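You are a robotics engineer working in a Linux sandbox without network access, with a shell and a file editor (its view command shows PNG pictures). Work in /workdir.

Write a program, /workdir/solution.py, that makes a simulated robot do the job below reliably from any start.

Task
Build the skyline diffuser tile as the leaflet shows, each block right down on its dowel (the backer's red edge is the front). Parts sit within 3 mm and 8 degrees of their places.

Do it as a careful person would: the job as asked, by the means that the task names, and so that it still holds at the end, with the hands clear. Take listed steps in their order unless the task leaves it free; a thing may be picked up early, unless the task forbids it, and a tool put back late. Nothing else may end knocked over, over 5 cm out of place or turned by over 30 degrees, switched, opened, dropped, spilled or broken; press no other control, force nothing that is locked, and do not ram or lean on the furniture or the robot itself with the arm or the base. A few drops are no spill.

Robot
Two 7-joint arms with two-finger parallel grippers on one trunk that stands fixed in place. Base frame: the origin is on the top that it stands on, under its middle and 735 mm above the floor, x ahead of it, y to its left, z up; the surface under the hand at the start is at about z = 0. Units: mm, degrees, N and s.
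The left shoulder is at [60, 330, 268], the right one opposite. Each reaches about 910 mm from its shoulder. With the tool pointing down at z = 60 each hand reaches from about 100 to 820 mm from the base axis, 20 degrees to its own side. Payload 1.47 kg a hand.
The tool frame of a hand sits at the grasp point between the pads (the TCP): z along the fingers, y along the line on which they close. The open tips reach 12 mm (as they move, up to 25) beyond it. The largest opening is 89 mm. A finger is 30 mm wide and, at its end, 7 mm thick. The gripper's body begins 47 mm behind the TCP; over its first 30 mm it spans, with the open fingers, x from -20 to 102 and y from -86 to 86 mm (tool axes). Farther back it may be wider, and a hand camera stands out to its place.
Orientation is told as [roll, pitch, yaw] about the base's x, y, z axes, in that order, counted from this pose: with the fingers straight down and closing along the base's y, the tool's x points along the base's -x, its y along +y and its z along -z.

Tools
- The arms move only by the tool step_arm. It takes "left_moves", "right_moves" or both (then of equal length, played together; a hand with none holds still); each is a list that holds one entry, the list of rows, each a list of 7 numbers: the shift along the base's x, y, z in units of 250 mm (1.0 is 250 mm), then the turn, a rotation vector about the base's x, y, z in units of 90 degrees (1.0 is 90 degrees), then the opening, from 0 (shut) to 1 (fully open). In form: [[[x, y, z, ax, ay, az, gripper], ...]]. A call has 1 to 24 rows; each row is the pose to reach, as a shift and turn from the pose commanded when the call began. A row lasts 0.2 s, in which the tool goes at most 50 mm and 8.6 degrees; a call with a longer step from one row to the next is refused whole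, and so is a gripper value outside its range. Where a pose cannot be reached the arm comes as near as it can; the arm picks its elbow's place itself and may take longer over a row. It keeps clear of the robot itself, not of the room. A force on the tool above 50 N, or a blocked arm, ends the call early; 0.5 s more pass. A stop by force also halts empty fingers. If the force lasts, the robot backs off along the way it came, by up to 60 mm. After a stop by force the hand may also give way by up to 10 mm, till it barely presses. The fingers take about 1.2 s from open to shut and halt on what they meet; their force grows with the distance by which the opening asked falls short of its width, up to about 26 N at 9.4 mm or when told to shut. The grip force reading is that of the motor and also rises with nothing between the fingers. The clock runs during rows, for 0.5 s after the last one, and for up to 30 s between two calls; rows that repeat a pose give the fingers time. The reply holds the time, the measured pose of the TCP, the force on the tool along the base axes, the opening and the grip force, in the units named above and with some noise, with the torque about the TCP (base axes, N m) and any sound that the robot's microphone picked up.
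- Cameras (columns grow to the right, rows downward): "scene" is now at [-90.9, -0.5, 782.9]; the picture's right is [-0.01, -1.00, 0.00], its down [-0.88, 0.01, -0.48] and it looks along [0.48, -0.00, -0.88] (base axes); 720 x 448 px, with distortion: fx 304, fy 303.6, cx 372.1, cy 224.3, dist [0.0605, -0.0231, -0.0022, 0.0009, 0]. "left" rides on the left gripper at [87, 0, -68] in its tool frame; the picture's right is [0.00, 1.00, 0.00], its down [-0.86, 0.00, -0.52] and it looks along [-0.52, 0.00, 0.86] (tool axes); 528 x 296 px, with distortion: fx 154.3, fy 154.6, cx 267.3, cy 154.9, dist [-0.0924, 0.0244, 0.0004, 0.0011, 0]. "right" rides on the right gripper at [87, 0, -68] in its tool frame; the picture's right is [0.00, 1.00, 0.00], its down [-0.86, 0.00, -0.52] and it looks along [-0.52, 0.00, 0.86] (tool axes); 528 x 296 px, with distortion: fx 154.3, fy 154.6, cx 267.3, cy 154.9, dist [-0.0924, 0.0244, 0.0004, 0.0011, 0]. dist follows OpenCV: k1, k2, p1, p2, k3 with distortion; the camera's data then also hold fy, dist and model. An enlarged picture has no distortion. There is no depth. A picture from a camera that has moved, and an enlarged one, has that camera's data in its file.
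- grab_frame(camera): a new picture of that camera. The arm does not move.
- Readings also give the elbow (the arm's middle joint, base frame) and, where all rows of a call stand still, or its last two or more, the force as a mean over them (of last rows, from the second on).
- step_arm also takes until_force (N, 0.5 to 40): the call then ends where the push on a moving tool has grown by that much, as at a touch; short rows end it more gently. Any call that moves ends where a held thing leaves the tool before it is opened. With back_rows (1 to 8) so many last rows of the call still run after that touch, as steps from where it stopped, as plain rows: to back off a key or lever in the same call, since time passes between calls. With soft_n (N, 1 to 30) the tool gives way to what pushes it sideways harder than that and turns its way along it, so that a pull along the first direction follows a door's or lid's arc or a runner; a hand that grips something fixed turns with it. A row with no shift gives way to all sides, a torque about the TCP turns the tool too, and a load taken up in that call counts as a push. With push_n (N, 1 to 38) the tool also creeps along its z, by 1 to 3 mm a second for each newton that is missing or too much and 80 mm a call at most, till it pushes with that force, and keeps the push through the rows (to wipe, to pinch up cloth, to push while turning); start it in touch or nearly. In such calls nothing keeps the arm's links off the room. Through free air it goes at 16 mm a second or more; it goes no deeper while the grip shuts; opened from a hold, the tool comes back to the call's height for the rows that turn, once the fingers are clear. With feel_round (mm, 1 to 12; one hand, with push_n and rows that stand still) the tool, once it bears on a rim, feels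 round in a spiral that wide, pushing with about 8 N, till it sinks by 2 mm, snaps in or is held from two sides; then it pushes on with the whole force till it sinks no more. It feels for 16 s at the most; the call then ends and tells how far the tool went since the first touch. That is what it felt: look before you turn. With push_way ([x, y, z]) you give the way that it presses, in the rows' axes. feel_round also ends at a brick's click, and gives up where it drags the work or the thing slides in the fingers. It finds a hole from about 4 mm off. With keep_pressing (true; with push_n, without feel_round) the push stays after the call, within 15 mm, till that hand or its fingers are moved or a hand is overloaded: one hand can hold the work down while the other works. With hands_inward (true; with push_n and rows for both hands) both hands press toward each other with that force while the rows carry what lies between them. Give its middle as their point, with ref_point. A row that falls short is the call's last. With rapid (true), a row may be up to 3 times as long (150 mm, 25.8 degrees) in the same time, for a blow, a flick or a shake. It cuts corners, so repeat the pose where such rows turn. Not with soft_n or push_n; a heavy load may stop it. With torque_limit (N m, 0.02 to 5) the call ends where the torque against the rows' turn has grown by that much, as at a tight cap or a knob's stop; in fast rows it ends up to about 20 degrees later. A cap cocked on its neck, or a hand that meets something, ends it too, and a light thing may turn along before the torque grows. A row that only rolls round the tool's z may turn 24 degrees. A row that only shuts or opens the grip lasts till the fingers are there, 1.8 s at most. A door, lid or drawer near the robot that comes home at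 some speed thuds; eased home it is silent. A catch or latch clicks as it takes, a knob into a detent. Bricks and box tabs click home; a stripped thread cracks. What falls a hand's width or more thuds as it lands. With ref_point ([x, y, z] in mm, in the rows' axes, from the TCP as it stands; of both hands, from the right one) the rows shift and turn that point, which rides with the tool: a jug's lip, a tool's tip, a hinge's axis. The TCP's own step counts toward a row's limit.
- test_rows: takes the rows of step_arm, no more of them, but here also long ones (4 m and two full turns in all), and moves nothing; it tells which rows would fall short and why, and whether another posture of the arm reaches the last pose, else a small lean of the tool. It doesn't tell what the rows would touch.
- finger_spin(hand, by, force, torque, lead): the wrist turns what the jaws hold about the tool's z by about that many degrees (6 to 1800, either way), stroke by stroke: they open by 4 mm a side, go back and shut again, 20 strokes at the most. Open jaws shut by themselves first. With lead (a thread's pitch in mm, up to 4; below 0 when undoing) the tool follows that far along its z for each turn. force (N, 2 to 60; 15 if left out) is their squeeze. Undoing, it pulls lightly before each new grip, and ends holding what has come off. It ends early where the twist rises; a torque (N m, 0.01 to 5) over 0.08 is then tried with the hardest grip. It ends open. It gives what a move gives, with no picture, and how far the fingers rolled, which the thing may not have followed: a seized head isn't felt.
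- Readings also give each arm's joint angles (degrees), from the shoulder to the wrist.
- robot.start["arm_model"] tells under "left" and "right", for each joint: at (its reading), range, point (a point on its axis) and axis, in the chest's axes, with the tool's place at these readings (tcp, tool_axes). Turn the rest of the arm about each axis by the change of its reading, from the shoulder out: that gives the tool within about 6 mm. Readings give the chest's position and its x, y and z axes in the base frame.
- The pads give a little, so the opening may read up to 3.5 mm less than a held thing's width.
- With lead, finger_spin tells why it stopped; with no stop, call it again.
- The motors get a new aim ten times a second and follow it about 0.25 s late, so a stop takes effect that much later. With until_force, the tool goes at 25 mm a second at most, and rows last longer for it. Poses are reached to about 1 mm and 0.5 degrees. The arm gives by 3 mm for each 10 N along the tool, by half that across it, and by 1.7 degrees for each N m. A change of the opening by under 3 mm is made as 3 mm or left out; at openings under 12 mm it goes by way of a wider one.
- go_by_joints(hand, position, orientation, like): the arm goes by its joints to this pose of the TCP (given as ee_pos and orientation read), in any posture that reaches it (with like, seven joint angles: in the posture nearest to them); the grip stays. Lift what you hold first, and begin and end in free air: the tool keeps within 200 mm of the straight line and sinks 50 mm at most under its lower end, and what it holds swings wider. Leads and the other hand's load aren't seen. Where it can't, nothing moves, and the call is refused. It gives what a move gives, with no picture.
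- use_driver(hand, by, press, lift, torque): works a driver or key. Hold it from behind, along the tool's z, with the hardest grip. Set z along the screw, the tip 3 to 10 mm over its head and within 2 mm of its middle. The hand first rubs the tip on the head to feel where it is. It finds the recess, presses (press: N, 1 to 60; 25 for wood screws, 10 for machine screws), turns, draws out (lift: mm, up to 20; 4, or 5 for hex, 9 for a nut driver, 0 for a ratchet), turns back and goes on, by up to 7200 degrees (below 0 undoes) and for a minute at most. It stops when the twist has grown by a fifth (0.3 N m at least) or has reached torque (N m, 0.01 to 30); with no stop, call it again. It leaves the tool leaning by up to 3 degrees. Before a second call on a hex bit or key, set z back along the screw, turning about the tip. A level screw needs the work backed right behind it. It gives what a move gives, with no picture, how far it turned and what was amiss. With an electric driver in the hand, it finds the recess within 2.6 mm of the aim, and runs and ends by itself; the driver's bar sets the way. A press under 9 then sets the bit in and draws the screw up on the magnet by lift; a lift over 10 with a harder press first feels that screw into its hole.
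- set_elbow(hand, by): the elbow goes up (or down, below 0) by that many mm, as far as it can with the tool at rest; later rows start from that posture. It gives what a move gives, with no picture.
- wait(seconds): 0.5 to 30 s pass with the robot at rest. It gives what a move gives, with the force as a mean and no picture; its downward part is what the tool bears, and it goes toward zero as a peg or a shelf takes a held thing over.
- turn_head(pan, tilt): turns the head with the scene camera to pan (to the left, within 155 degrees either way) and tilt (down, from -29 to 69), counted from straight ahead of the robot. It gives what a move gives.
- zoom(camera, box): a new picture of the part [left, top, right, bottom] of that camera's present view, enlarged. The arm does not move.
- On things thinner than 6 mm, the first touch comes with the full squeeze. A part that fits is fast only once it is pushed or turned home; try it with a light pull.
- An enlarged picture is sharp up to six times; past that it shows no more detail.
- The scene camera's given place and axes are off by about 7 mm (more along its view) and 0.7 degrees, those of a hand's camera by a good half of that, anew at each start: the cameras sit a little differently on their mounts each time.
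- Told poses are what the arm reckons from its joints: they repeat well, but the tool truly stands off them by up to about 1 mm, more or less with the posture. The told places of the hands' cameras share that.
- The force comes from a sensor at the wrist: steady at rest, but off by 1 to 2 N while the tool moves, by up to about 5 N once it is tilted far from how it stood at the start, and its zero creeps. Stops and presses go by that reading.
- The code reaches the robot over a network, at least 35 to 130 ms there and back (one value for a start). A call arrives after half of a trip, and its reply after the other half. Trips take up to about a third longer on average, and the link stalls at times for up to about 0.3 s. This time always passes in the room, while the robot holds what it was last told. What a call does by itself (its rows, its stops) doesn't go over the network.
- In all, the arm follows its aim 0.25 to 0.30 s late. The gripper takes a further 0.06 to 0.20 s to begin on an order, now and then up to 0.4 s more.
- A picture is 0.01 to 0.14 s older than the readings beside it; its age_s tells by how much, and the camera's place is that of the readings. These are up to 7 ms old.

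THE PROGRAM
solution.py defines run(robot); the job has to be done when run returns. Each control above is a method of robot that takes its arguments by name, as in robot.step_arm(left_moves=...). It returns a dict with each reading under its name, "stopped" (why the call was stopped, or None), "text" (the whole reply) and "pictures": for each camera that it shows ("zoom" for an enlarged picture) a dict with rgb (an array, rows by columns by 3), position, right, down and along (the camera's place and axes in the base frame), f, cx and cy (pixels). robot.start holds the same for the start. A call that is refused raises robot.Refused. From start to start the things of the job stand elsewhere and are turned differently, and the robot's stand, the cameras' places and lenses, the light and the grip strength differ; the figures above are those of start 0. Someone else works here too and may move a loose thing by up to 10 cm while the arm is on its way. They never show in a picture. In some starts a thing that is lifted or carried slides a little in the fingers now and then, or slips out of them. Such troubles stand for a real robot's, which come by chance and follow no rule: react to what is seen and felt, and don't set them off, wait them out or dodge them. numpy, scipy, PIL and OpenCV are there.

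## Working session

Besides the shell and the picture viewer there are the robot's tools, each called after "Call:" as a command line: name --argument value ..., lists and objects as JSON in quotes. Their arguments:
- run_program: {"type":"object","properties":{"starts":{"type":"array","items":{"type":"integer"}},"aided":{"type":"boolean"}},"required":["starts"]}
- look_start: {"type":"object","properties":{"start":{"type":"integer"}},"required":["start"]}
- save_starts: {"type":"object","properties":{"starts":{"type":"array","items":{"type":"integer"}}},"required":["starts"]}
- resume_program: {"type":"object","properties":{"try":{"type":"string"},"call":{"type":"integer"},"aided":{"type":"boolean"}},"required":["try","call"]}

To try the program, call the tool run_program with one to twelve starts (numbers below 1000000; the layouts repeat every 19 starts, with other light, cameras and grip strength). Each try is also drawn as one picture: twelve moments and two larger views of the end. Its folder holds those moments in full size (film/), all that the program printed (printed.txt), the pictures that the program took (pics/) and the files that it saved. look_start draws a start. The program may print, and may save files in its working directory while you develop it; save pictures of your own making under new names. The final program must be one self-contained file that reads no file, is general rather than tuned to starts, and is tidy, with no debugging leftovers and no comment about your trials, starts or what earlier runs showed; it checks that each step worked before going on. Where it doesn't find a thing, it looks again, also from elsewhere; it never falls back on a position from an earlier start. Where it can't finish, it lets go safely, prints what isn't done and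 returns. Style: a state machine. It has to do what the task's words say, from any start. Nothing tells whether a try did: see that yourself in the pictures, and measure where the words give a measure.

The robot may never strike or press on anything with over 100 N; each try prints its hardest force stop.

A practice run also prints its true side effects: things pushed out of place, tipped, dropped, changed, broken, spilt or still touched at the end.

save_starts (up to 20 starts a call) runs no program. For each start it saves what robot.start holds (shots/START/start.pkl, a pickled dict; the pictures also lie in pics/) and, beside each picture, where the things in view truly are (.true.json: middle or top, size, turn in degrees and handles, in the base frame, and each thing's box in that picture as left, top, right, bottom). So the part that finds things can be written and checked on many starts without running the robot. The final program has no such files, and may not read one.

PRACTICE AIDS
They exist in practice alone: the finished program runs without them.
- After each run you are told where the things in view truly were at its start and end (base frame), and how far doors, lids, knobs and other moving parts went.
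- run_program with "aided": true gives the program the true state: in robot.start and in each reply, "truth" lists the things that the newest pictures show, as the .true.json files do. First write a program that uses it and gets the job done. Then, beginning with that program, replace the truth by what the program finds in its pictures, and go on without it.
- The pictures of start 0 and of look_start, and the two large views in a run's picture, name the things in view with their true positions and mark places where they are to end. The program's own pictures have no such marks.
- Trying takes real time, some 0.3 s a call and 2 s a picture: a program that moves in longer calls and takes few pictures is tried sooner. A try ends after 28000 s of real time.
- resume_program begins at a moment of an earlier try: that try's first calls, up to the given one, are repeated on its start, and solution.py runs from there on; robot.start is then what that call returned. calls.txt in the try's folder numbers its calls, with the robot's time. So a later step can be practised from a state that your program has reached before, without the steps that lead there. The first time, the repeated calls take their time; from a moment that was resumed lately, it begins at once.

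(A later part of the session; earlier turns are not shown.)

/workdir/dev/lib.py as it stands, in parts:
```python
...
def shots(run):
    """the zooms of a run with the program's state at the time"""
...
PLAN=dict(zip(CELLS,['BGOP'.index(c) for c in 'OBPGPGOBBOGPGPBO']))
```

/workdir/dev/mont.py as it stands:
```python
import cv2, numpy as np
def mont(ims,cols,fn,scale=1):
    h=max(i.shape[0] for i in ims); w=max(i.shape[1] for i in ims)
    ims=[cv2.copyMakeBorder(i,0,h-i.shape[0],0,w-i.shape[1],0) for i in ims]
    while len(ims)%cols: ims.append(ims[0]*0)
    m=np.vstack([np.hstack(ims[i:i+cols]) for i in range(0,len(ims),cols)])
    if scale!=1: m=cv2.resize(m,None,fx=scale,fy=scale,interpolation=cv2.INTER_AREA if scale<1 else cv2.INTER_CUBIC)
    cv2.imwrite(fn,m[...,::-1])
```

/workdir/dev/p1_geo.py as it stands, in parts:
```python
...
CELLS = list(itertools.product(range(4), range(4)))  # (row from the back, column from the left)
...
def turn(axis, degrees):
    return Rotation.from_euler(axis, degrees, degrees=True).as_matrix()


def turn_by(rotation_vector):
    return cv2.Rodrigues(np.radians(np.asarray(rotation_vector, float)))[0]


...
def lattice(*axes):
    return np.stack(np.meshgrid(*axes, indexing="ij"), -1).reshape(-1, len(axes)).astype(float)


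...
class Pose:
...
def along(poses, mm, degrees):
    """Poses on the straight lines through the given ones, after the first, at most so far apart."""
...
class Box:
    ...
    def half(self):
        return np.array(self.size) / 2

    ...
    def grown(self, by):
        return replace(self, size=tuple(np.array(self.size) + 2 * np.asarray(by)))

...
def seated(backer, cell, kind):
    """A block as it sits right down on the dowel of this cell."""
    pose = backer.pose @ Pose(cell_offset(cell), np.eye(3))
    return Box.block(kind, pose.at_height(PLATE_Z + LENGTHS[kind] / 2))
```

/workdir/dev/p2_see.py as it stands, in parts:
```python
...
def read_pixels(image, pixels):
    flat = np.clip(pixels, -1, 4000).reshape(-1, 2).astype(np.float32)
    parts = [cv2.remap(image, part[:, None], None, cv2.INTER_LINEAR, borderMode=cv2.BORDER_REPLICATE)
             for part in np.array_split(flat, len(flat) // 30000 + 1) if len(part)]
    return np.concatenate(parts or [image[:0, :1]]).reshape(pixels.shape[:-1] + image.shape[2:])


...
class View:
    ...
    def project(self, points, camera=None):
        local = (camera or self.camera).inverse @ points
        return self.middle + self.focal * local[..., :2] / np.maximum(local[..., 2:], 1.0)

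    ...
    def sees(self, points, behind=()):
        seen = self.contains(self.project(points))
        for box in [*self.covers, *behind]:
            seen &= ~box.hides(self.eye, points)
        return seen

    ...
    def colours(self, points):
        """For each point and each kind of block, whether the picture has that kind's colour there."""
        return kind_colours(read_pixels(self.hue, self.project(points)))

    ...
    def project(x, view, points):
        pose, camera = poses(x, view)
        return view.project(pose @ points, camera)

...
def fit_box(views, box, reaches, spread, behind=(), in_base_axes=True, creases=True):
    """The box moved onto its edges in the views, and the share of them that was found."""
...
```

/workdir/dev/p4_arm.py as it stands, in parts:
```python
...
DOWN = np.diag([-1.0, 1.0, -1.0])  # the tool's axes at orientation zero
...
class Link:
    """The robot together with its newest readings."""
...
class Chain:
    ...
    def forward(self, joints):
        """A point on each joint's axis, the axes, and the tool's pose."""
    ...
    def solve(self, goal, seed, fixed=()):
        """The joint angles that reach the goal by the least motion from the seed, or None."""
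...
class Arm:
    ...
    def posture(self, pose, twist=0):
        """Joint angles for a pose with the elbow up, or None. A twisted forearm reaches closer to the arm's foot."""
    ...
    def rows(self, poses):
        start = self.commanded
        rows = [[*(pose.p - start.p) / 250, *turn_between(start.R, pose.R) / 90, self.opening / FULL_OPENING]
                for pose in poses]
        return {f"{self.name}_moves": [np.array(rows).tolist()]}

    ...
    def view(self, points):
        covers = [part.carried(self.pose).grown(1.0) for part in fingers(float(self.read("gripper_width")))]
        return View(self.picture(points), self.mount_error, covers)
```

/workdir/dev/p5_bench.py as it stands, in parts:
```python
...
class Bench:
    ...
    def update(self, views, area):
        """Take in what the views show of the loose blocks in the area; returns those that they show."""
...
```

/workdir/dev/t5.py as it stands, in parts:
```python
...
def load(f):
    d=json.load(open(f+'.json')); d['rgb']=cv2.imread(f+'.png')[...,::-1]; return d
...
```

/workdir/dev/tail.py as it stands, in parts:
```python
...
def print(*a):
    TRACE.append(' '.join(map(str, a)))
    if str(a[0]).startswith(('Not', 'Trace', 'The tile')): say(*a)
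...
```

Call:
run_program --starts '[38,40,47,50,51,67]' --aided true

```text
start 38: the program ran to its end; ended at 860 s after 404 calls; force stops 0; side effects: none; picture: runs/015_start38/film.png
truly, at the start (base frame, mm): three-inch tile block middle [357.0, 267.0, 38.0], turned -100.0 degrees; one-inch tile block middle [265.0, 200.0, 13.0], turned -128.0 degrees; four-inch tile block middle [463.0, 235.0, 51.0], turned -110.0 degrees; two-inch tile block middle [245.0, 271.0, 25.0], turned -97.0 degrees; four-inch tile block middle [377.0, -244.0, 51.0], turned -75.0 degrees; two-inch tile block middle [235.0, -245.0, 25.0], turned -67.0 degrees; three-inch tile block middle [305.0, -243.0, 38.0], turned -93.0 degrees; one-inch tile block middle [162.0, -78.0, 13.0], turned -114.0 degrees; one-inch tile block middle [362.0, 203.0, 13.0], turned -86.0 degrees; three-inch tile block middle [289.0, 336.0, 38.0], turned -125.0 degrees; two-inch tile block middle [426.0, 173.0, 25.0], turned -88.0 degrees; four-inch tile block middle [475.0, 319.0, 51.0], turned -76.0 degrees; two-inch tile block middle [427.0, -175.0, 25.0], turned -103.0 degrees; four-inch tile block middle [414.0, -340.0, 51.0], turned 19.0 degrees; one-inch tile block middle [225.0, -135.0, 13.0], turned -75.0 degrees; three-inch tile block middle [301.0, -329.0, 38.0], turned -130.0 degrees
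truly, at the end (base frame, mm): three-inch tile block middle [404.0, 61.0, 50.0], turned -97.0 degrees; one-inch tile block middle [327.0, 70.0, 25.0], turned -97.0 degrees; four-inch tile block middle [366.0, 65.0, 63.0], turned -97.0 degrees; two-inch tile block middle [288.0, 75.0, 37.0], turned -97.0 degrees; four-inch tile block middle [314.0, -46.0, 63.0], turned -96.0 degrees; two-inch tile block middle [318.0, -8.0, 37.0], turned -96.0 degrees; three-inch tile block middle [275.0, -42.0, 50.0], turned -96.0 degrees; one-inch tile block middle [279.0, -3.0, 25.0], turned -97.0 degrees; one-inch tile block middle [400.0, 22.0, 25.0], turned -96.0 degrees; three-inch tile block middle [323.0, 31.0, 50.0], turned -7.0 degrees; two-inch tile block middle [361.0, 27.0, 37.0], turned -96.0 degrees; four-inch tile block middle [284.0, 36.0, 63.0], turned -96.0 degrees; two-inch tile block middle [391.0, -55.0, 37.0], turned -97.0 degrees; four-inch tile block middle [396.0, -16.0, 63.0], turned 83.0 degrees; one-inch tile block middle [353.0, -51.0, 25.0], turned -96.0 degrees; three-inch tile block middle [357.0, -12.0, 50.0], turned -96.0 degrees
Not finished: the hands cannot get at a brown one-inch block. Blocks still to set: 1 brown one-inch.
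placed 15 real 834 cpu 148 327:inspect>choose 327:choose>search 357:choose>search 379:choose>search 392:choose>search

start 40: the program ran to its end; ended at 826 s after 383 calls; force stops 0; side effects: none; picture: runs/015_start40/film.png
truly, at the start (base frame, mm): three-inch tile block middle [371.0, 248.0, 38.0], turned -74.0 degrees; one-inch tile block middle [246.0, 216.0, 13.0], turned -92.0 degrees; four-inch tile block middle [515.0, 168.0, 51.0], turned -100.0 degrees; two-inch tile block middle [285.0, 280.0, 25.0], turned -120.0 degrees; four-inch tile block middle [399.0, -262.0, 51.0], turned -100.0 degrees; two-inch tile block middle [205.0, -223.0, 25.0], turned -91.0 degrees; three-inch tile block middle [301.0, -253.0, 38.0], turned -35.0 degrees; one-inch tile block middle [184.0, -101.0, 13.0], turned -131.0 degrees; one-inch tile block middle [357.0, 166.0, 13.0], turned -129.0 degrees; three-inch tile block middle [355.0, 345.0, 38.0], turned 141.0 degrees; two-inch tile block middle [427.0, 170.0, 25.0], turned -92.0 degrees; four-inch tile block middle [454.0, 236.0, 51.0], turned 152.0 degrees; two-inch tile block middle [421.0, -164.0, 25.0], turned -126.0 degrees; four-inch tile block middle [475.0, -355.0, 51.0], turned -113.0 degrees; one-inch tile block middle [325.0, -157.0, 13.0], turned -83.0 degrees; three-inch tile block middle [223.0, -304.0, 38.0], turned -69.0 degrees
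truly, at the end (base frame, mm): three-inch tile block middle [405.0, 62.0, 50.0], turned -97.0 degrees; one-inch tile block middle [400.0, 24.0, 25.0], turned -96.0 degrees; four-inch tile block middle [284.0, 37.0, 63.0], turned -97.0 degrees; two-inch tile block middle [288.0, 76.0, 37.0], turned -97.0 degrees; four-inch tile block middle [314.0, -46.0, 63.0], turned -97.0 degrees; two-inch tile block middle [318.0, -6.0, 37.0], turned -96.0 degrees; three-inch tile block middle [275.0, -41.0, 50.0], turned -7.0 degrees; one-inch tile block middle [280.0, -2.0, 25.0], turned -97.0 degrees; one-inch tile block middle [327.0, 71.0, 25.0], turned -97.0 degrees; three-inch tile block middle [323.0, 33.0, 50.0], turned 173.0 degrees; two-inch tile block middle [362.0, 28.0, 37.0], turned -7.0 degrees; four-inch tile block middle [366.0, 67.0, 63.0], turned 174.0 degrees; two-inch tile block middle [391.0, -54.0, 37.0], turned -96.0 degrees; four-inch tile block middle [396.0, -15.0, 63.0], turned -96.0 degrees; one-inch tile block middle [353.0, -49.0, 25.0], turned -96.0 degrees; three-inch tile block middle [357.0, -11.0, 50.0], turned -96.0 degrees
Not finished: the hands cannot get at a brown one-inch block. Blocks still to set: 1 brown one-inch.
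placed 15 real 831 cpu 162 314:inspect>choose 314:choose>search 344:choose>search 362:choose>search 372:choose>search

start 47: the program ran to its end; ended at 874 s after 416 calls; force stops 0; side effects: none; picture: runs/015_start47/film.png
truly, at the start (base frame, mm): three-inch tile block middle [256.0, 265.0, 38.0], turned -101.0 degrees; one-inch tile block middle [156.0, 226.0, 13.0], turned -91.0 degrees; four-inch tile block middle [334.0, 253.0, 51.0], turned -98.0 degrees; two-inch tile block middle [122.0, 167.0, 25.0], turned -97.0 degrees; four-inch tile block middle [301.0, -259.0, 51.0], turned -108.0 degrees; two-inch tile block middle [22.0, -185.0, 25.0], turned -100.0 degrees; three-inch tile block middle [216.0, -251.0, 38.0], turned -94.0 degrees; one-inch tile block middle [67.0, -95.0, 13.0], turned -83.0 degrees; one-inch tile block middle [294.0, 167.0, 13.0], turned -96.0 degrees; three-inch tile block middle [337.0, 315.0, 38.0], turned -99.0 degrees; two-inch tile block middle [354.0, 164.0, 25.0], turned -86.0 degrees; four-inch tile block middle [458.0, 235.0, 51.0], turned -69.0 degrees; two-inch tile block middle [330.0, -175.0, 25.0], turned -93.0 degrees; four-inch tile block middle [326.0, -325.0, 51.0], turned -104.0 degrees; one-inch tile block middle [170.0, -175.0, 13.0], turned -96.0 degrees; three-inch tile block middle [245.0, -342.0, 38.0], turned -102.0 degrees
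truly, at the end (base frame, mm): three-inch tile block middle [222.0, 33.0, 50.0], turned 174.0 degrees; one-inch tile block middle [227.0, 71.0, 25.0], turned -96.0 degrees; four-inch tile block middle [266.0, 67.0, 63.0], turned -97.0 degrees; two-inch tile block middle [189.0, 76.0, 37.0], turned -97.0 degrees; four-inch tile block middle [295.0, -15.0, 63.0], turned -97.0 degrees; two-inch tile block middle [218.0, -6.0, 37.0], turned -97.0 degrees; three-inch tile block middle [175.0, -41.0, 50.0], turned -96.0 degrees; one-inch tile block middle [179.0, -2.0, 25.0], turned -96.0 degrees; one-inch tile block middle [300.0, 24.0, 25.0], turned -97.0 degrees; three-inch tile block middle [305.0, 62.0, 50.0], turned -97.0 degrees; two-inch tile block middle [261.0, 28.0, 37.0], turned -96.0 degrees; four-inch tile block middle [184.0, 37.0, 63.0], turned -97.0 degrees; two-inch tile block middle [291.0, -54.0, 37.0], turned -97.0 degrees; four-inch tile block middle [214.0, -45.0, 63.0], turned -97.0 degrees; one-inch tile block middle [252.0, -50.0, 25.0], turned -97.0 degrees; three-inch tile block middle [257.0, -11.0, 50.0], turned -96.0 degrees
The tile is built: all sixteen blocks are down on their dowels.
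placed 16 real 850 cpu 135 52:grip>choose 55:grip>choose 58:grip>choose 61:grip>choose 219:grip>choose 238:approach>choose 247:carry>lost 249:choose>search 284:grip>approach

start 50: the program ran to its end; ended at 676 s after 332 calls; force stops 0; side effects: none; picture: runs/015_start50/film.png
truly, at the start (base frame, mm): three-inch tile block middle [386.0, 257.0, 38.0], turned -80.0 degrees; one-inch tile block middle [155.0, 89.0, 13.0], turned -79.0 degrees; four-inch tile block middle [561.0, 177.0, 51.0], turned -102.0 degrees; two-inch tile block middle [219.0, 278.0, 25.0], turned -121.0 degrees; four-inch tile block middle [434.0, -235.0, 51.0], turned -95.0 degrees; two-inch tile block middle [194.0, -266.0, 25.0], turned -99.0 degrees; three-inch tile block middle [377.0, -244.0, 38.0], turned -92.0 degrees; one-inch tile block middle [219.0, -149.0, 13.0], turned -99.0 degrees; one-inch tile block middle [291.0, 155.0, 13.0], turned -100.0 degrees; three-inch tile block middle [399.0, 329.0, 38.0], turned -103.0 degrees; two-inch tile block middle [462.0, 195.0, 25.0], turned -95.0 degrees; four-inch tile block middle [463.0, 267.0, 51.0], turned -97.0 degrees; two-inch tile block middle [398.0, -161.0, 25.0], turned -140.0 degrees; four-inch tile block middle [378.0, -315.0, 51.0], turned 36.0 degrees; one-inch tile block middle [315.0, -200.0, 13.0], turned -73.0 degrees; three-inch tile block middle [219.0, -327.0, 38.0], turned -108.0 degrees
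truly, at the end (base frame, mm): three-inch tile block middle [405.0, 61.0, 50.0], turned -97.0 degrees; one-inch tile block middle [353.0, -50.0, 25.0], turned -97.0 degrees; four-inch tile block middle [284.0, 36.0, 63.0], turned -97.0 degrees; two-inch tile block middle [288.0, 75.0, 37.0], turned -97.0 degrees; four-inch tile block middle [396.0, -16.0, 63.0], turned -97.0 degrees; two-inch tile block middle [318.0, -7.0, 37.0], turned -7.0 degrees; three-inch tile block middle [357.0, -12.0, 50.0], turned -97.0 degrees; one-inch tile block middle [279.0, -3.0, 25.0], turned -97.0 degrees; one-inch tile block middle [327.0, 70.0, 25.0], turned -97.0 degrees; three-inch tile block middle [323.0, 31.0, 50.0], turned -96.0 degrees; two-inch tile block middle [361.0, 27.0, 37.0], turned -97.0 degrees; four-inch tile block middle [366.0, 66.0, 63.0], turned -97.0 degrees; two-inch tile block middle [391.0, -55.0, 37.0], turned 173.0 degrees; four-inch tile block middle [314.0, -46.0, 63.0], turned 83.0 degrees; one-inch tile block middle [400.0, 23.0, 25.0], turned -96.0 degrees; three-inch tile block middle [275.0, -42.0, 50.0], turned -97.0 degrees
The tile is built: all sixteen blocks are down on their dowels.
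placed 16 real 613 cpu 78 117:grip>approach 119:approach>choose 121:approach>choose

start 51: the program ran to its end; ended at 816 s after 386 calls; force stops 0; side effects: none; picture: runs/015_start51/film.png
truly, at the start (base frame, mm): three-inch tile block middle [376.0, 279.0, 38.0], turned -79.0 degrees; one-inch tile block middle [282.0, 219.0, 13.0], turned -132.0 degrees; four-inch tile block middle [462.0, 237.0, 51.0], turned 16.0 degrees; two-inch tile block middle [217.0, 199.0, 25.0], turned -96.0 degrees; four-inch tile block middle [450.0, -247.0, 51.0], turned -84.0 degrees; two-inch tile block middle [152.0, -245.0, 25.0], turned -100.0 degrees; three-inch tile block middle [381.0, -251.0, 38.0], turned -72.0 degrees; one-inch tile block middle [160.0, -49.0, 13.0], turned -110.0 degrees; one-inch tile block middle [346.0, 181.0, 13.0], turned 84.0 degrees; three-inch tile block middle [477.0, 312.0, 38.0], turned -79.0 degrees; two-inch tile block middle [416.0, 153.0, 25.0], turned -87.0 degrees; four-inch tile block middle [560.0, 194.0, 51.0], turned -131.0 degrees; two-inch tile block middle [382.0, -183.0, 25.0], turned -81.0 degrees; four-inch tile block middle [472.0, -337.0, 51.0], turned -68.0 degrees; one-inch tile block middle [241.0, -182.0, 13.0], turned -100.0 degrees; three-inch tile block middle [298.0, -256.0, 38.0], turned -125.0 degrees
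truly, at the end (base frame, mm): three-inch tile block middle [405.0, 61.0, 50.0], turned -97.0 degrees; one-inch tile block middle [400.0, 22.0, 25.0], turned -97.0 degrees; four-inch tile block middle [366.0, 65.0, 63.0], turned -7.0 degrees; two-inch tile block middle [288.0, 75.0, 37.0], turned -97.0 degrees; four-inch tile block middle [396.0, -16.0, 63.0], turned -96.0 degrees; two-inch tile block middle [318.0, -7.0, 37.0], turned 83.0 degrees; three-inch tile block middle [275.0, -42.0, 50.0], turned -96.0 degrees; one-inch tile block middle [280.0, -3.0, 25.0], turned -97.0 degrees; one-inch tile block middle [327.0, 70.0, 25.0], turned 83.0 degrees; three-inch tile block middle [323.0, 32.0, 50.0], turned -97.0 degrees; two-inch tile block middle [362.0, 27.0, 37.0], turned -97.0 degrees; four-inch tile block middle [284.0, 36.0, 63.0], turned 173.0 degrees; two-inch tile block middle [391.0, -55.0, 37.0], turned -97.0 degrees; four-inch tile block middle [314.0, -46.0, 63.0], turned -7.0 degrees; one-inch tile block middle [353.0, -51.0, 25.0], turned -97.0 degrees; three-inch tile block middle [357.0, -12.0, 50.0], turned -97.0 degrees
Not finished: the hands cannot get at a brown one-inch block. Blocks still to set: 1 brown one-inch.
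placed 15 real 789 cpu 140 314:inspect>choose 314:choose>search 336:choose>search 354:choose>search 364:choose>search

start 67: the program ran to its end; ended at 922 s after 420 calls; force stops 0; side effects: none; picture: runs/015_start67/film.png
truly, at the start (base frame, mm): three-inch tile block middle [357.0, 169.0, 38.0], turned -87.0 degrees; one-inch tile block middle [271.0, 84.0, 13.0], turned -107.0 degrees; four-inch tile block middle [445.0, 170.0, 51.0], turned -95.0 degrees; two-inch tile block middle [166.0, 40.0, 25.0], turned -104.0 degrees; four-inch tile block middle [427.0, -339.0, 51.0], turned -108.0 degrees; two-inch tile block middle [115.0, -241.0, 25.0], turned -74.0 degrees; three-inch tile block middle [316.0, -339.0, 38.0], turned 34.0 degrees; one-inch tile block middle [126.0, -177.0, 13.0], turned -81.0 degrees; one-inch tile block middle [378.0, 98.0, 13.0], turned -137.0 degrees; three-inch tile block middle [324.0, 280.0, 38.0], turned -88.0 degrees; two-inch tile block middle [447.0, 78.0, 25.0], turned -111.0 degrees; four-inch tile block middle [457.0, 269.0, 51.0], turned -136.0 degrees; two-inch tile block middle [453.0, -231.0, 25.0], turned -117.0 degrees; four-inch tile block middle [382.0, -466.0, 51.0], turned -99.0 degrees; one-inch tile block middle [386.0, -273.0, 13.0], turned -69.0 degrees; three-inch tile block middle [301.0, -420.0, 38.0], turned -96.0 degrees
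truly, at the end (base frame, mm): three-inch tile block middle [405.0, -38.0, 50.0], turned -97.0 degrees; one-inch tile block middle [327.0, -29.0, 25.0], turned -97.0 degrees; four-inch tile block middle [366.0, -33.0, 63.0], turned -97.0 degrees; two-inch tile block middle [288.0, -24.0, 37.0], turned -97.0 degrees; four-inch tile block middle [314.0, -145.0, 63.0], turned -97.0 degrees; two-inch tile block middle [318.0, -106.0, 37.0], turned 173.0 degrees; three-inch tile block middle [357.0, -110.0, 50.0], turned -7.0 degrees; one-inch tile block middle [279.0, -101.0, 25.0], turned -96.0 degrees; one-inch tile block middle [400.0, -76.0, 25.0], turned -96.0 degrees; three-inch tile block middle [323.0, -67.0, 50.0], turned -96.0 degrees; two-inch tile block middle [362.0, -72.0, 37.0], turned -97.0 degrees; four-inch tile block middle [284.0, -63.0, 63.0], turned -97.0 degrees; two-inch tile block middle [391.0, -153.0, 37.0], turned -97.0 degrees; four-inch tile block middle [396.0, -115.0, 63.0], turned -97.0 degrees; one-inch tile block middle [352.0, -149.0, 25.0], turned -97.0 degrees; three-inch tile block middle [275.0, -140.0, 50.0], turned -96.0 degrees
Not finished: the hands cannot get at a brown one-inch block. Blocks still to set: 1 brown one-inch.
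placed 15 real 908 cpu 184 33:approach>choose 41:grip>approach 43:approach>choose 178:grip>choose 343:inspect>choose 343:choose>search 373:choose>search 399:choose>search 409:choose>search
```

```bash
cd /workdir/dev; cat > v6.py <<'EOF'
from lib import *
import sys
ims=[]
for run in sys.argv[1:]:
    S=shots(run); I=[s for s in S if s.state=='inspect']; I=[s for s in I if s.call<I[0].call+12]; V=[s.view() for s in I]
    placed={c:seated(I[0].backer,c,PLAN[c]) for c in CELLS}
    out=[]
    for c,seat in placed.items():
        others=[b.grown(-.5) for b in placed.values() if b is not seat]
        top = seat.pose @ lattice((-12, 0, 12), (-12, 0, 12), [seat.half[2]])
        right = np.concatenate([view.colours(top)[view.sees(top, others), seat.kind] for view in V])
        block, support = fit_box(V, seat, (3, 2, 1), (0.7, 0.7, 4, 0, 0, 3), others)
        if right.mean()<.9 or abs(block.bottom-12)>1.5 or len(right)<9: out.append(f'{c}k{seat.kind} n{len(right)} c{right.mean():.2f} s{support:.2f} z{block.bottom-12:.1f} hue{np.concatenate([read_pixels(v.hue,v.project(top))[v.sees(top,others)] for v in V]).mean(0)}')
    print(run,len(V),*out,sep='\n   ')
    if not ims: ims=[s.pic['rgb'] for s in I]
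cv2.imwrite('/tmp/a.png',np.hstack(ims)[...,::-1])
EOF
python3 v6.py 015_start38 015_start40 015_start47 015_start50 015_start51 015_start67; grep -h -B1 -A1 "grip->CHOOSE\|REFUSED\|STOP" ../runs/015_start{47,67}/trace.txt | cut -c1-250 | head -40
```

```text
015_start38
   3
   (0, 0)k2 n27 c0.89 s0.84 z0.2 hue[-0.64  0.33  0.58]
   (0, 1)k0 n21 c0.90 s0.55 z5.1 hue[-1.82  0.22  0.1 ]
   (1, 1)k1 n27 c0.70 s0.70 z1.5 hue[-1.32  0.07  0.02]
   (1, 3)k0 n21 c1.00 s0.82 z-2.1 hue[-1.45  0.23  0.09]
   (2, 0)k0 n16 c1.00 s0.89 z-1.9 hue[-2.02  0.27  0.17]
   (2, 2)k1 n27 c0.74 s0.72 z0.8 hue[-1.32  0.05 -0.01]
   (3, 2)k0 n24 c0.96 s0.92 z-3.6 hue[-1.68  0.24  0.11]
015_start40
   3
   (0, 1)k0 n21 c1.00 s0.67 z6.2 hue[-2.03  0.27  0.11]
   (1, 1)k1 n27 c0.67 s0.67 z2.5 hue[-1.47  0.1   0.03]
   (2, 0)k0 n16 c0.69 s0.83 z-0.4 hue[-2.17  0.34  0.28]
   (2, 2)k1 n27 c0.44 s0.79 z2.4 hue[-1.37  0.09  0.01]
   (3, 2)k0 n24 c0.88 s0.87 z0.4 hue[-1.71  0.26  0.12]
015_start47
   3
   (0, 0)k2 n27 c0.89 s0.81 z-0.6 hue[-0.63  0.34  0.59]
   (0, 1)k0 n21 c0.90 s0.47 z3.8 hue[-1.86  0.21  0.12]
   (1, 1)k1 n27 c0.85 s0.64 z2.8 hue[-1.34  0.04  0.01]
   (2, 0)k0 n16 c1.00 s0.77 z-3.4 hue[-2.21  0.26  0.19]
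   (2, 2)k1 n27 c0.74 s0.73 z1.9 hue[-1.33  0.04  0.  ]
   (3, 2)k0 n24 c0.79 s0.87 z-0.0 hue[-1.66  0.19  0.09]
015_start50
   3
   (0, 3)k1 n24 c1.00 s0.84 z1.5 hue[-0.58  0.03 -0.02]
   (1, 1)k1 n27 c0.89 s0.82 z1.2 hue[-1.25  0.05  0.02]
   (2, 0)k0 n16 c1.00 s0.88 z-2.1 hue[-1.99  0.26  0.2 ]
   (2, 2)k1 n27 c0.63 s0.95 z1.6 hue[-1.33  0.06  0.03]
   (3, 2)k0 n24 c0.83 s0.87 z2.2 hue[-1.66  0.22  0.12]
015_start51
   3
   (0, 1)k0 n21 c1.00 s0.78 z7.3 hue[-1.81  0.26  0.14]
   (0, 3)k1 n24 c1.00 s0.84 z1.9 hue[-0.6   0.05 -0.02]
   (1, 1)k1 n27 c0.63 s0.71 z3.3 hue[-1.3   0.09  0.04]
   (2, 0)k0 n16 c0.75 s0.82 z-0.7 hue[-2.    0.31  0.27]
   (2, 2)k1 n27 c0.44 s0.73 z3.0 hue[-1.4   0.1   0.05]
   (3, 2)k0 n24 c0.92 s0.80 z2.2 hue[-1.75  0.25  0.14]
015_start67
   3
   (0, 1)k0 n21 c1.00 s0.76 z5.1 hue[-1.97  0.26  0.15]
   (0, 3)k1 n24 c1.00 s0.88 z-2.0 hue[-0.61  0.03 -0.02]
   (1, 1)k1 n27 c0.67 s0.67 z-2.6 hue[-1.38  0.08  0.05]
   (1, 2)k2 n27 c1.00 s0.86 z1.9 hue[-0.71  0.37  0.66]
   (1, 3)k0 n21 c1.00 s0.75 z2.4 hue[-1.48  0.23  0.1 ]
   (2, 0)k0 n16 c0.81 s0.76 z1.6 hue[-1.95  0.3   0.26]
   (2, 2)k1 n27 c0.59 s0.81 z-2.5 hue[-1.48  0.07  0.02]
   (3, 0)k1 n22 c0.95 s0.86 z-4.1 hue[-0.78  0.02 -0.01]
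   (3, 1)k3 n27 c1.00 s0.91 z-2.5 hue[-0.1   0.07  0.05]
   (3, 2)k0 n24 c0.92 s0.84 z-1.9 hue[-1.86  0.25  0.15]
    right hand would fall short: row 1, 2, 3, 4, 5 (row 1: the arm would meet the other arm; short by 96.0 mm and 1.0 degrees; another posture of the arm reaches the last pose)
52 t90 cpu0.0 grip->CHOOSE  
52 t90 cpu3.3 choose->APPROACH right k0 [155.2 227.3  12.7] up1.0 tilt15 g2.4 c10.3 -> (2, 0) 
--
    right hand would fall short: row 1, 2, 3, 4 (row 1: the arm would meet the other arm; short by 89.0 mm and 9.0 degrees; another posture of the arm reaches the last pose)
55 t95 cpu0.0 grip->CHOOSE  
55 t95 cpu3.5 choose->APPROACH right k0 [155.  227.3  12.7] up1.0 tilt0 g3.4 c11.4 -> (2, 0) 
--
    right hand would fall short: row 1, 2, 3, 4, 5 (row 1: the arm would meet the other arm; short by 123.0 mm and 3.0 degrees; another posture of the arm reaches the last pose)
58 t102 cpu0.0 grip->CHOOSE  
58 t102 cpu3.5 choose->APPROACH right k0 [155.8 228.1  12.7] up1.0 tilt15 g2.4 c10.4 -> (2, 0) 
--
    right hand would fall short: row 1, 2, 3, 4 (row 1: the arm would meet the other arm; short by 82.0 mm and 8.0 degrees; another posture of the arm reaches the last pose)
61 t112 cpu0.0 grip->CHOOSE  
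61 t112 cpu3.5 choose->APPROACH right k0 [154.7 229.6  12.7] up1.0 tilt0 g3.4 c11.5 -> (2, 0) 
--
    left hand would fall short: row 1, 2, 3, 4, 5, 6 (row 1: the arm would meet the other arm; short by 45.0 mm and 0.0 degrees; another posture of the arm reaches the last pose)
219 t438 cpu0.0 grip->CHOOSE  
219 t438 cpu13.6 choose->APPROACH left k2 [ 215.6 -250.5   38.1] up1.0 tilt0 g0.0 c5.3 -> (3, 3) 
--
235 t483 cpu8.2 choose->APPROACH right k2 [254.8 265.8  38.1] up1.0 tilt0 g0.0 c6.2 -> (2, 1) 
   REFUSED go_by_joints it found no way there; nothing moved
238 t498 cpu0.0 approach->CHOOSE right k2 [254.8 265.8  38.1] up1.0 tilt0 g0.0 c6.2 -> (2, 1) miss[0, 0, 0, 0] 
--
240 t508 cpu0.5 approach->GRIP right k2 [255.  267.9  38.1] up1.0 tilt0 g0.0 c6.3 -> (2, 1) miss[0, 0, 0, 0] 
   STOP step_arm stopped in row 6 (right hand): the held thing left the tool; the commanded pose is now the measured one
247 t520 cpu0.0 carry->LOST  
--
282 t604 cpu0.6 approach->GRIP left-150 k2 [209.9 356.4  19.1] up-0.0 tilt0 g1.2 c15.9 -> [345.  362.2  19.1] miss[0, 0, 0, 0] 
   STOP step_arm stopped in row 5 (left hand): the arm was blocked (arm near the robot's body); the commanded pose is now the measured one
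284 t606 cpu0.0 grip->APPROACH  
--
    left hand would fall short: row 1, 2, 3, 4 (row 1: the arm would meet the other arm; short by 98.0 mm and 7.0 degrees; another posture of the arm reaches the last pose)
178 t335 cpu0.0 grip->CHOOSE  
178 t335 cpu2.1 choose->APPROACH right150 k1 [ 113.7 -240.7   25.4] up1.0 tilt15 g1.2 c20.4 -> (2, 2) 
```

View /tmp/a.png

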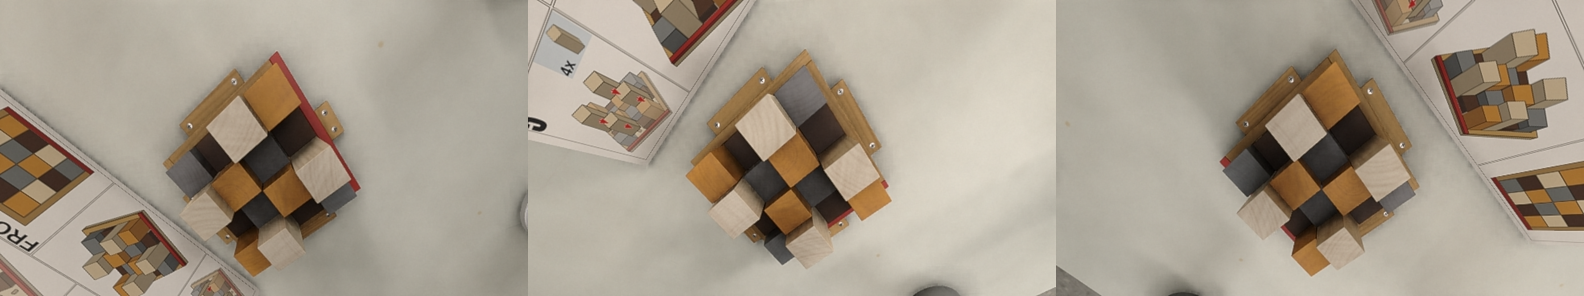

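```bash
cd /workdir/dev; cat > v7.py <<'EOF'
from lib import *
import sys
class R: pass
r=R(); r.start=pickle.load(open(f'../shots/9/start.pkl','rb')); link=Link(r); arms=[Arm(link,'left'),Arm(link,'right')]
def poly(a,j):
    P,_,tool=a.chain.forward(np.array(j)); pts=[P[1],P[3],P[4],P[5],P[6],tool@[0,0,-100]]
    return np.vstack([np.linspace(p,q,12) for p,q in zip(pts,pts[1:])])
a=arms[0]; j=a.posture(a.home); print(j, a.chain.forward(j)[0])
for run in sys.argv[1:]:
    L=pickle.load(open(f'../runs/{run}/log.pkl','rb')); rd={}; out=[]
    for e in L:
        if e['t']=='state': continue
        rd.update(e['r'])
        if 'left_joint angles' not in rd: continue
        A,B=[poly(a,rd[a.name+'_joint angles']) for a in arms]
        D=np.linalg.norm(A[:,None]-B,axis=-1); i,k=np.unravel_index(D.argmin(),D.shape)
        if e['t']=='test_rows' and 'short' in e['r']['text']:
            h='left' if 'left_moves' in e['kw'] else 'right'; a=arms[h=='right']; rows=e['kw'][h+'_moves'][0]
            p0=Pose(np.array(rd[h+'_ee_pos']),turn('xyz',rd[h+'_orientation'])@DOWN); j=np.array(rd[h+'_joint angles']); ds=[]
            g=Pose(p0.p+250*np.array(rows[0][:3]),turn_by(90*np.array(rows[0][3:6]))@p0.R)
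            for q in along([p0,g],30,10):
                j=a.chain.solve(q,j); ds.append(int(np.linalg.norm(poly(a,j)[:,None]-(B if h=='left' else A),axis=-1).min()))
            print(run,e['call'],'short',round(D.min()),ds,e['r']['text'].split('short by')[1][:9],i//12,k//12,p0.p,round(Pose(p0.p,p0.R@DOWN).yaw))
        elif D.min()<230: out.append((int(D.min()),e['call'],int(i//12),int(k//12)))
    print(run,sorted(out)[:14])
EOF
python3 v7.py 015_start38 015_start40 015_start47 015_start50 015_start51 015_start67
```

```text
[   0.    -15.58    0.     79.12   -0.    116.46 -135.  ] [[ 60.   330.   267.9 ]
 [ 60.   330.   267.9 ]
 [-18.73 330.02 550.19]
 [ 31.86 330.04 564.27]
 [303.88 330.01 786.26]
 [303.88 330.01 786.26]
 [379.95 329.99 689.23]]
015_start38 [(187, 147, 1, 1), (187, 148, 1, 1), (187, 149, 1, 1), (193, 150, 0, 4), (194, 167, 4, 0), (196, 154, 0, 3), (198, 151, 0, 3), (198, 152, 0, 3), (198, 153, 0, 3), (200, 171, 3, 0), (203, 164, 1, 1), (203, 165, 1, 1), (203, 166, 1, 1), (203, 168, 3, 0)]
015_start40 [(180, 121, 4, 0), (189, 125, 3, 0), (192, 122, 3, 0), (192, 123, 3, 0), (192, 124, 3, 0), (193, 135, 4, 3), (193, 136, 4, 3), (193, 137, 4, 3), (205, 118, 4, 0), (205, 119, 4, 0), (205, 120, 4, 0), (217, 87, 0, 3), (226, 84, 0, 4), (226, 85, 0, 4)]
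015_start47 52 short 203 [193, 183, 173, 163, 153, 145]  96.0 mm  0 4 [193.9 188.7 299.9] -91
015_start47 55 short 205 [197, 190, 182, 175, 168, 164]  89.0 mm  0 4 [193.  186.9 300. ] -93
015_start47 58 short 204 [194, 185, 176, 167, 158, 150]  123.0 mm 0 4 [192.6 187.1 299.9] -3
015_start47 61 short 203 [196, 189, 181, 174, 167, 163]  82.0 mm  0 4 [193.1 187.7 299.9] 91
015_start47 219 short 205 [200, 194, 189, 183, 177, 174]  45.0 mm  4 0 [ 232.7 -240.8  300. ] -5
015_start47 [(149, 65, 0, 4), (165, 70, 0, 3), (168, 66, 0, 3), (170, 67, 0, 3), (170, 68, 0, 3), (170, 69, 0, 3), (174, 223, 4, 0), (177, 227, 3, 0), (178, 224, 3, 0), (178, 225, 3, 0), (178, 226, 3, 0), (190, 35, 4, 0), (194, 166, 0, 4), (195, 239, 1, 1)]
015_start50 [(168, 141, 0, 4), (169, 174, 4, 0), (173, 145, 0, 3), (174, 142, 0, 3), (174, 143, 0, 3), (174, 144, 0, 3), (186, 178, 3, 0), (189, 138, 1, 1), (189, 139, 1, 1), (189, 140, 1, 1), (190, 175, 3, 0), (190, 176, 3, 0), (190, 177, 3, 0), (205, 171, 1, 1)]
015_start51 [(158, 152, 4, 0), (171, 156, 3, 0), (175, 155, 3, 0), (176, 153, 3, 0), (176, 154, 3, 0), (203, 149, 4, 0), (203, 150, 4, 0), (203, 151, 4, 0), (205, 135, 0, 3), (211, 139, 0, 3), (213, 132, 0, 4), (213, 133, 0, 4), (213, 134, 0, 4), (214, 136, 0, 3)]
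015_start67 178 short 201 [192, 183, 174, 165, 156, 149, 147, 146]  98.0 mm  4 0 [ 162.8 -165.2  300.1] -164
015_start67 [(201, 176, 4, 0), (201, 177, 4, 0), (210, 93, 1, 4)]
```

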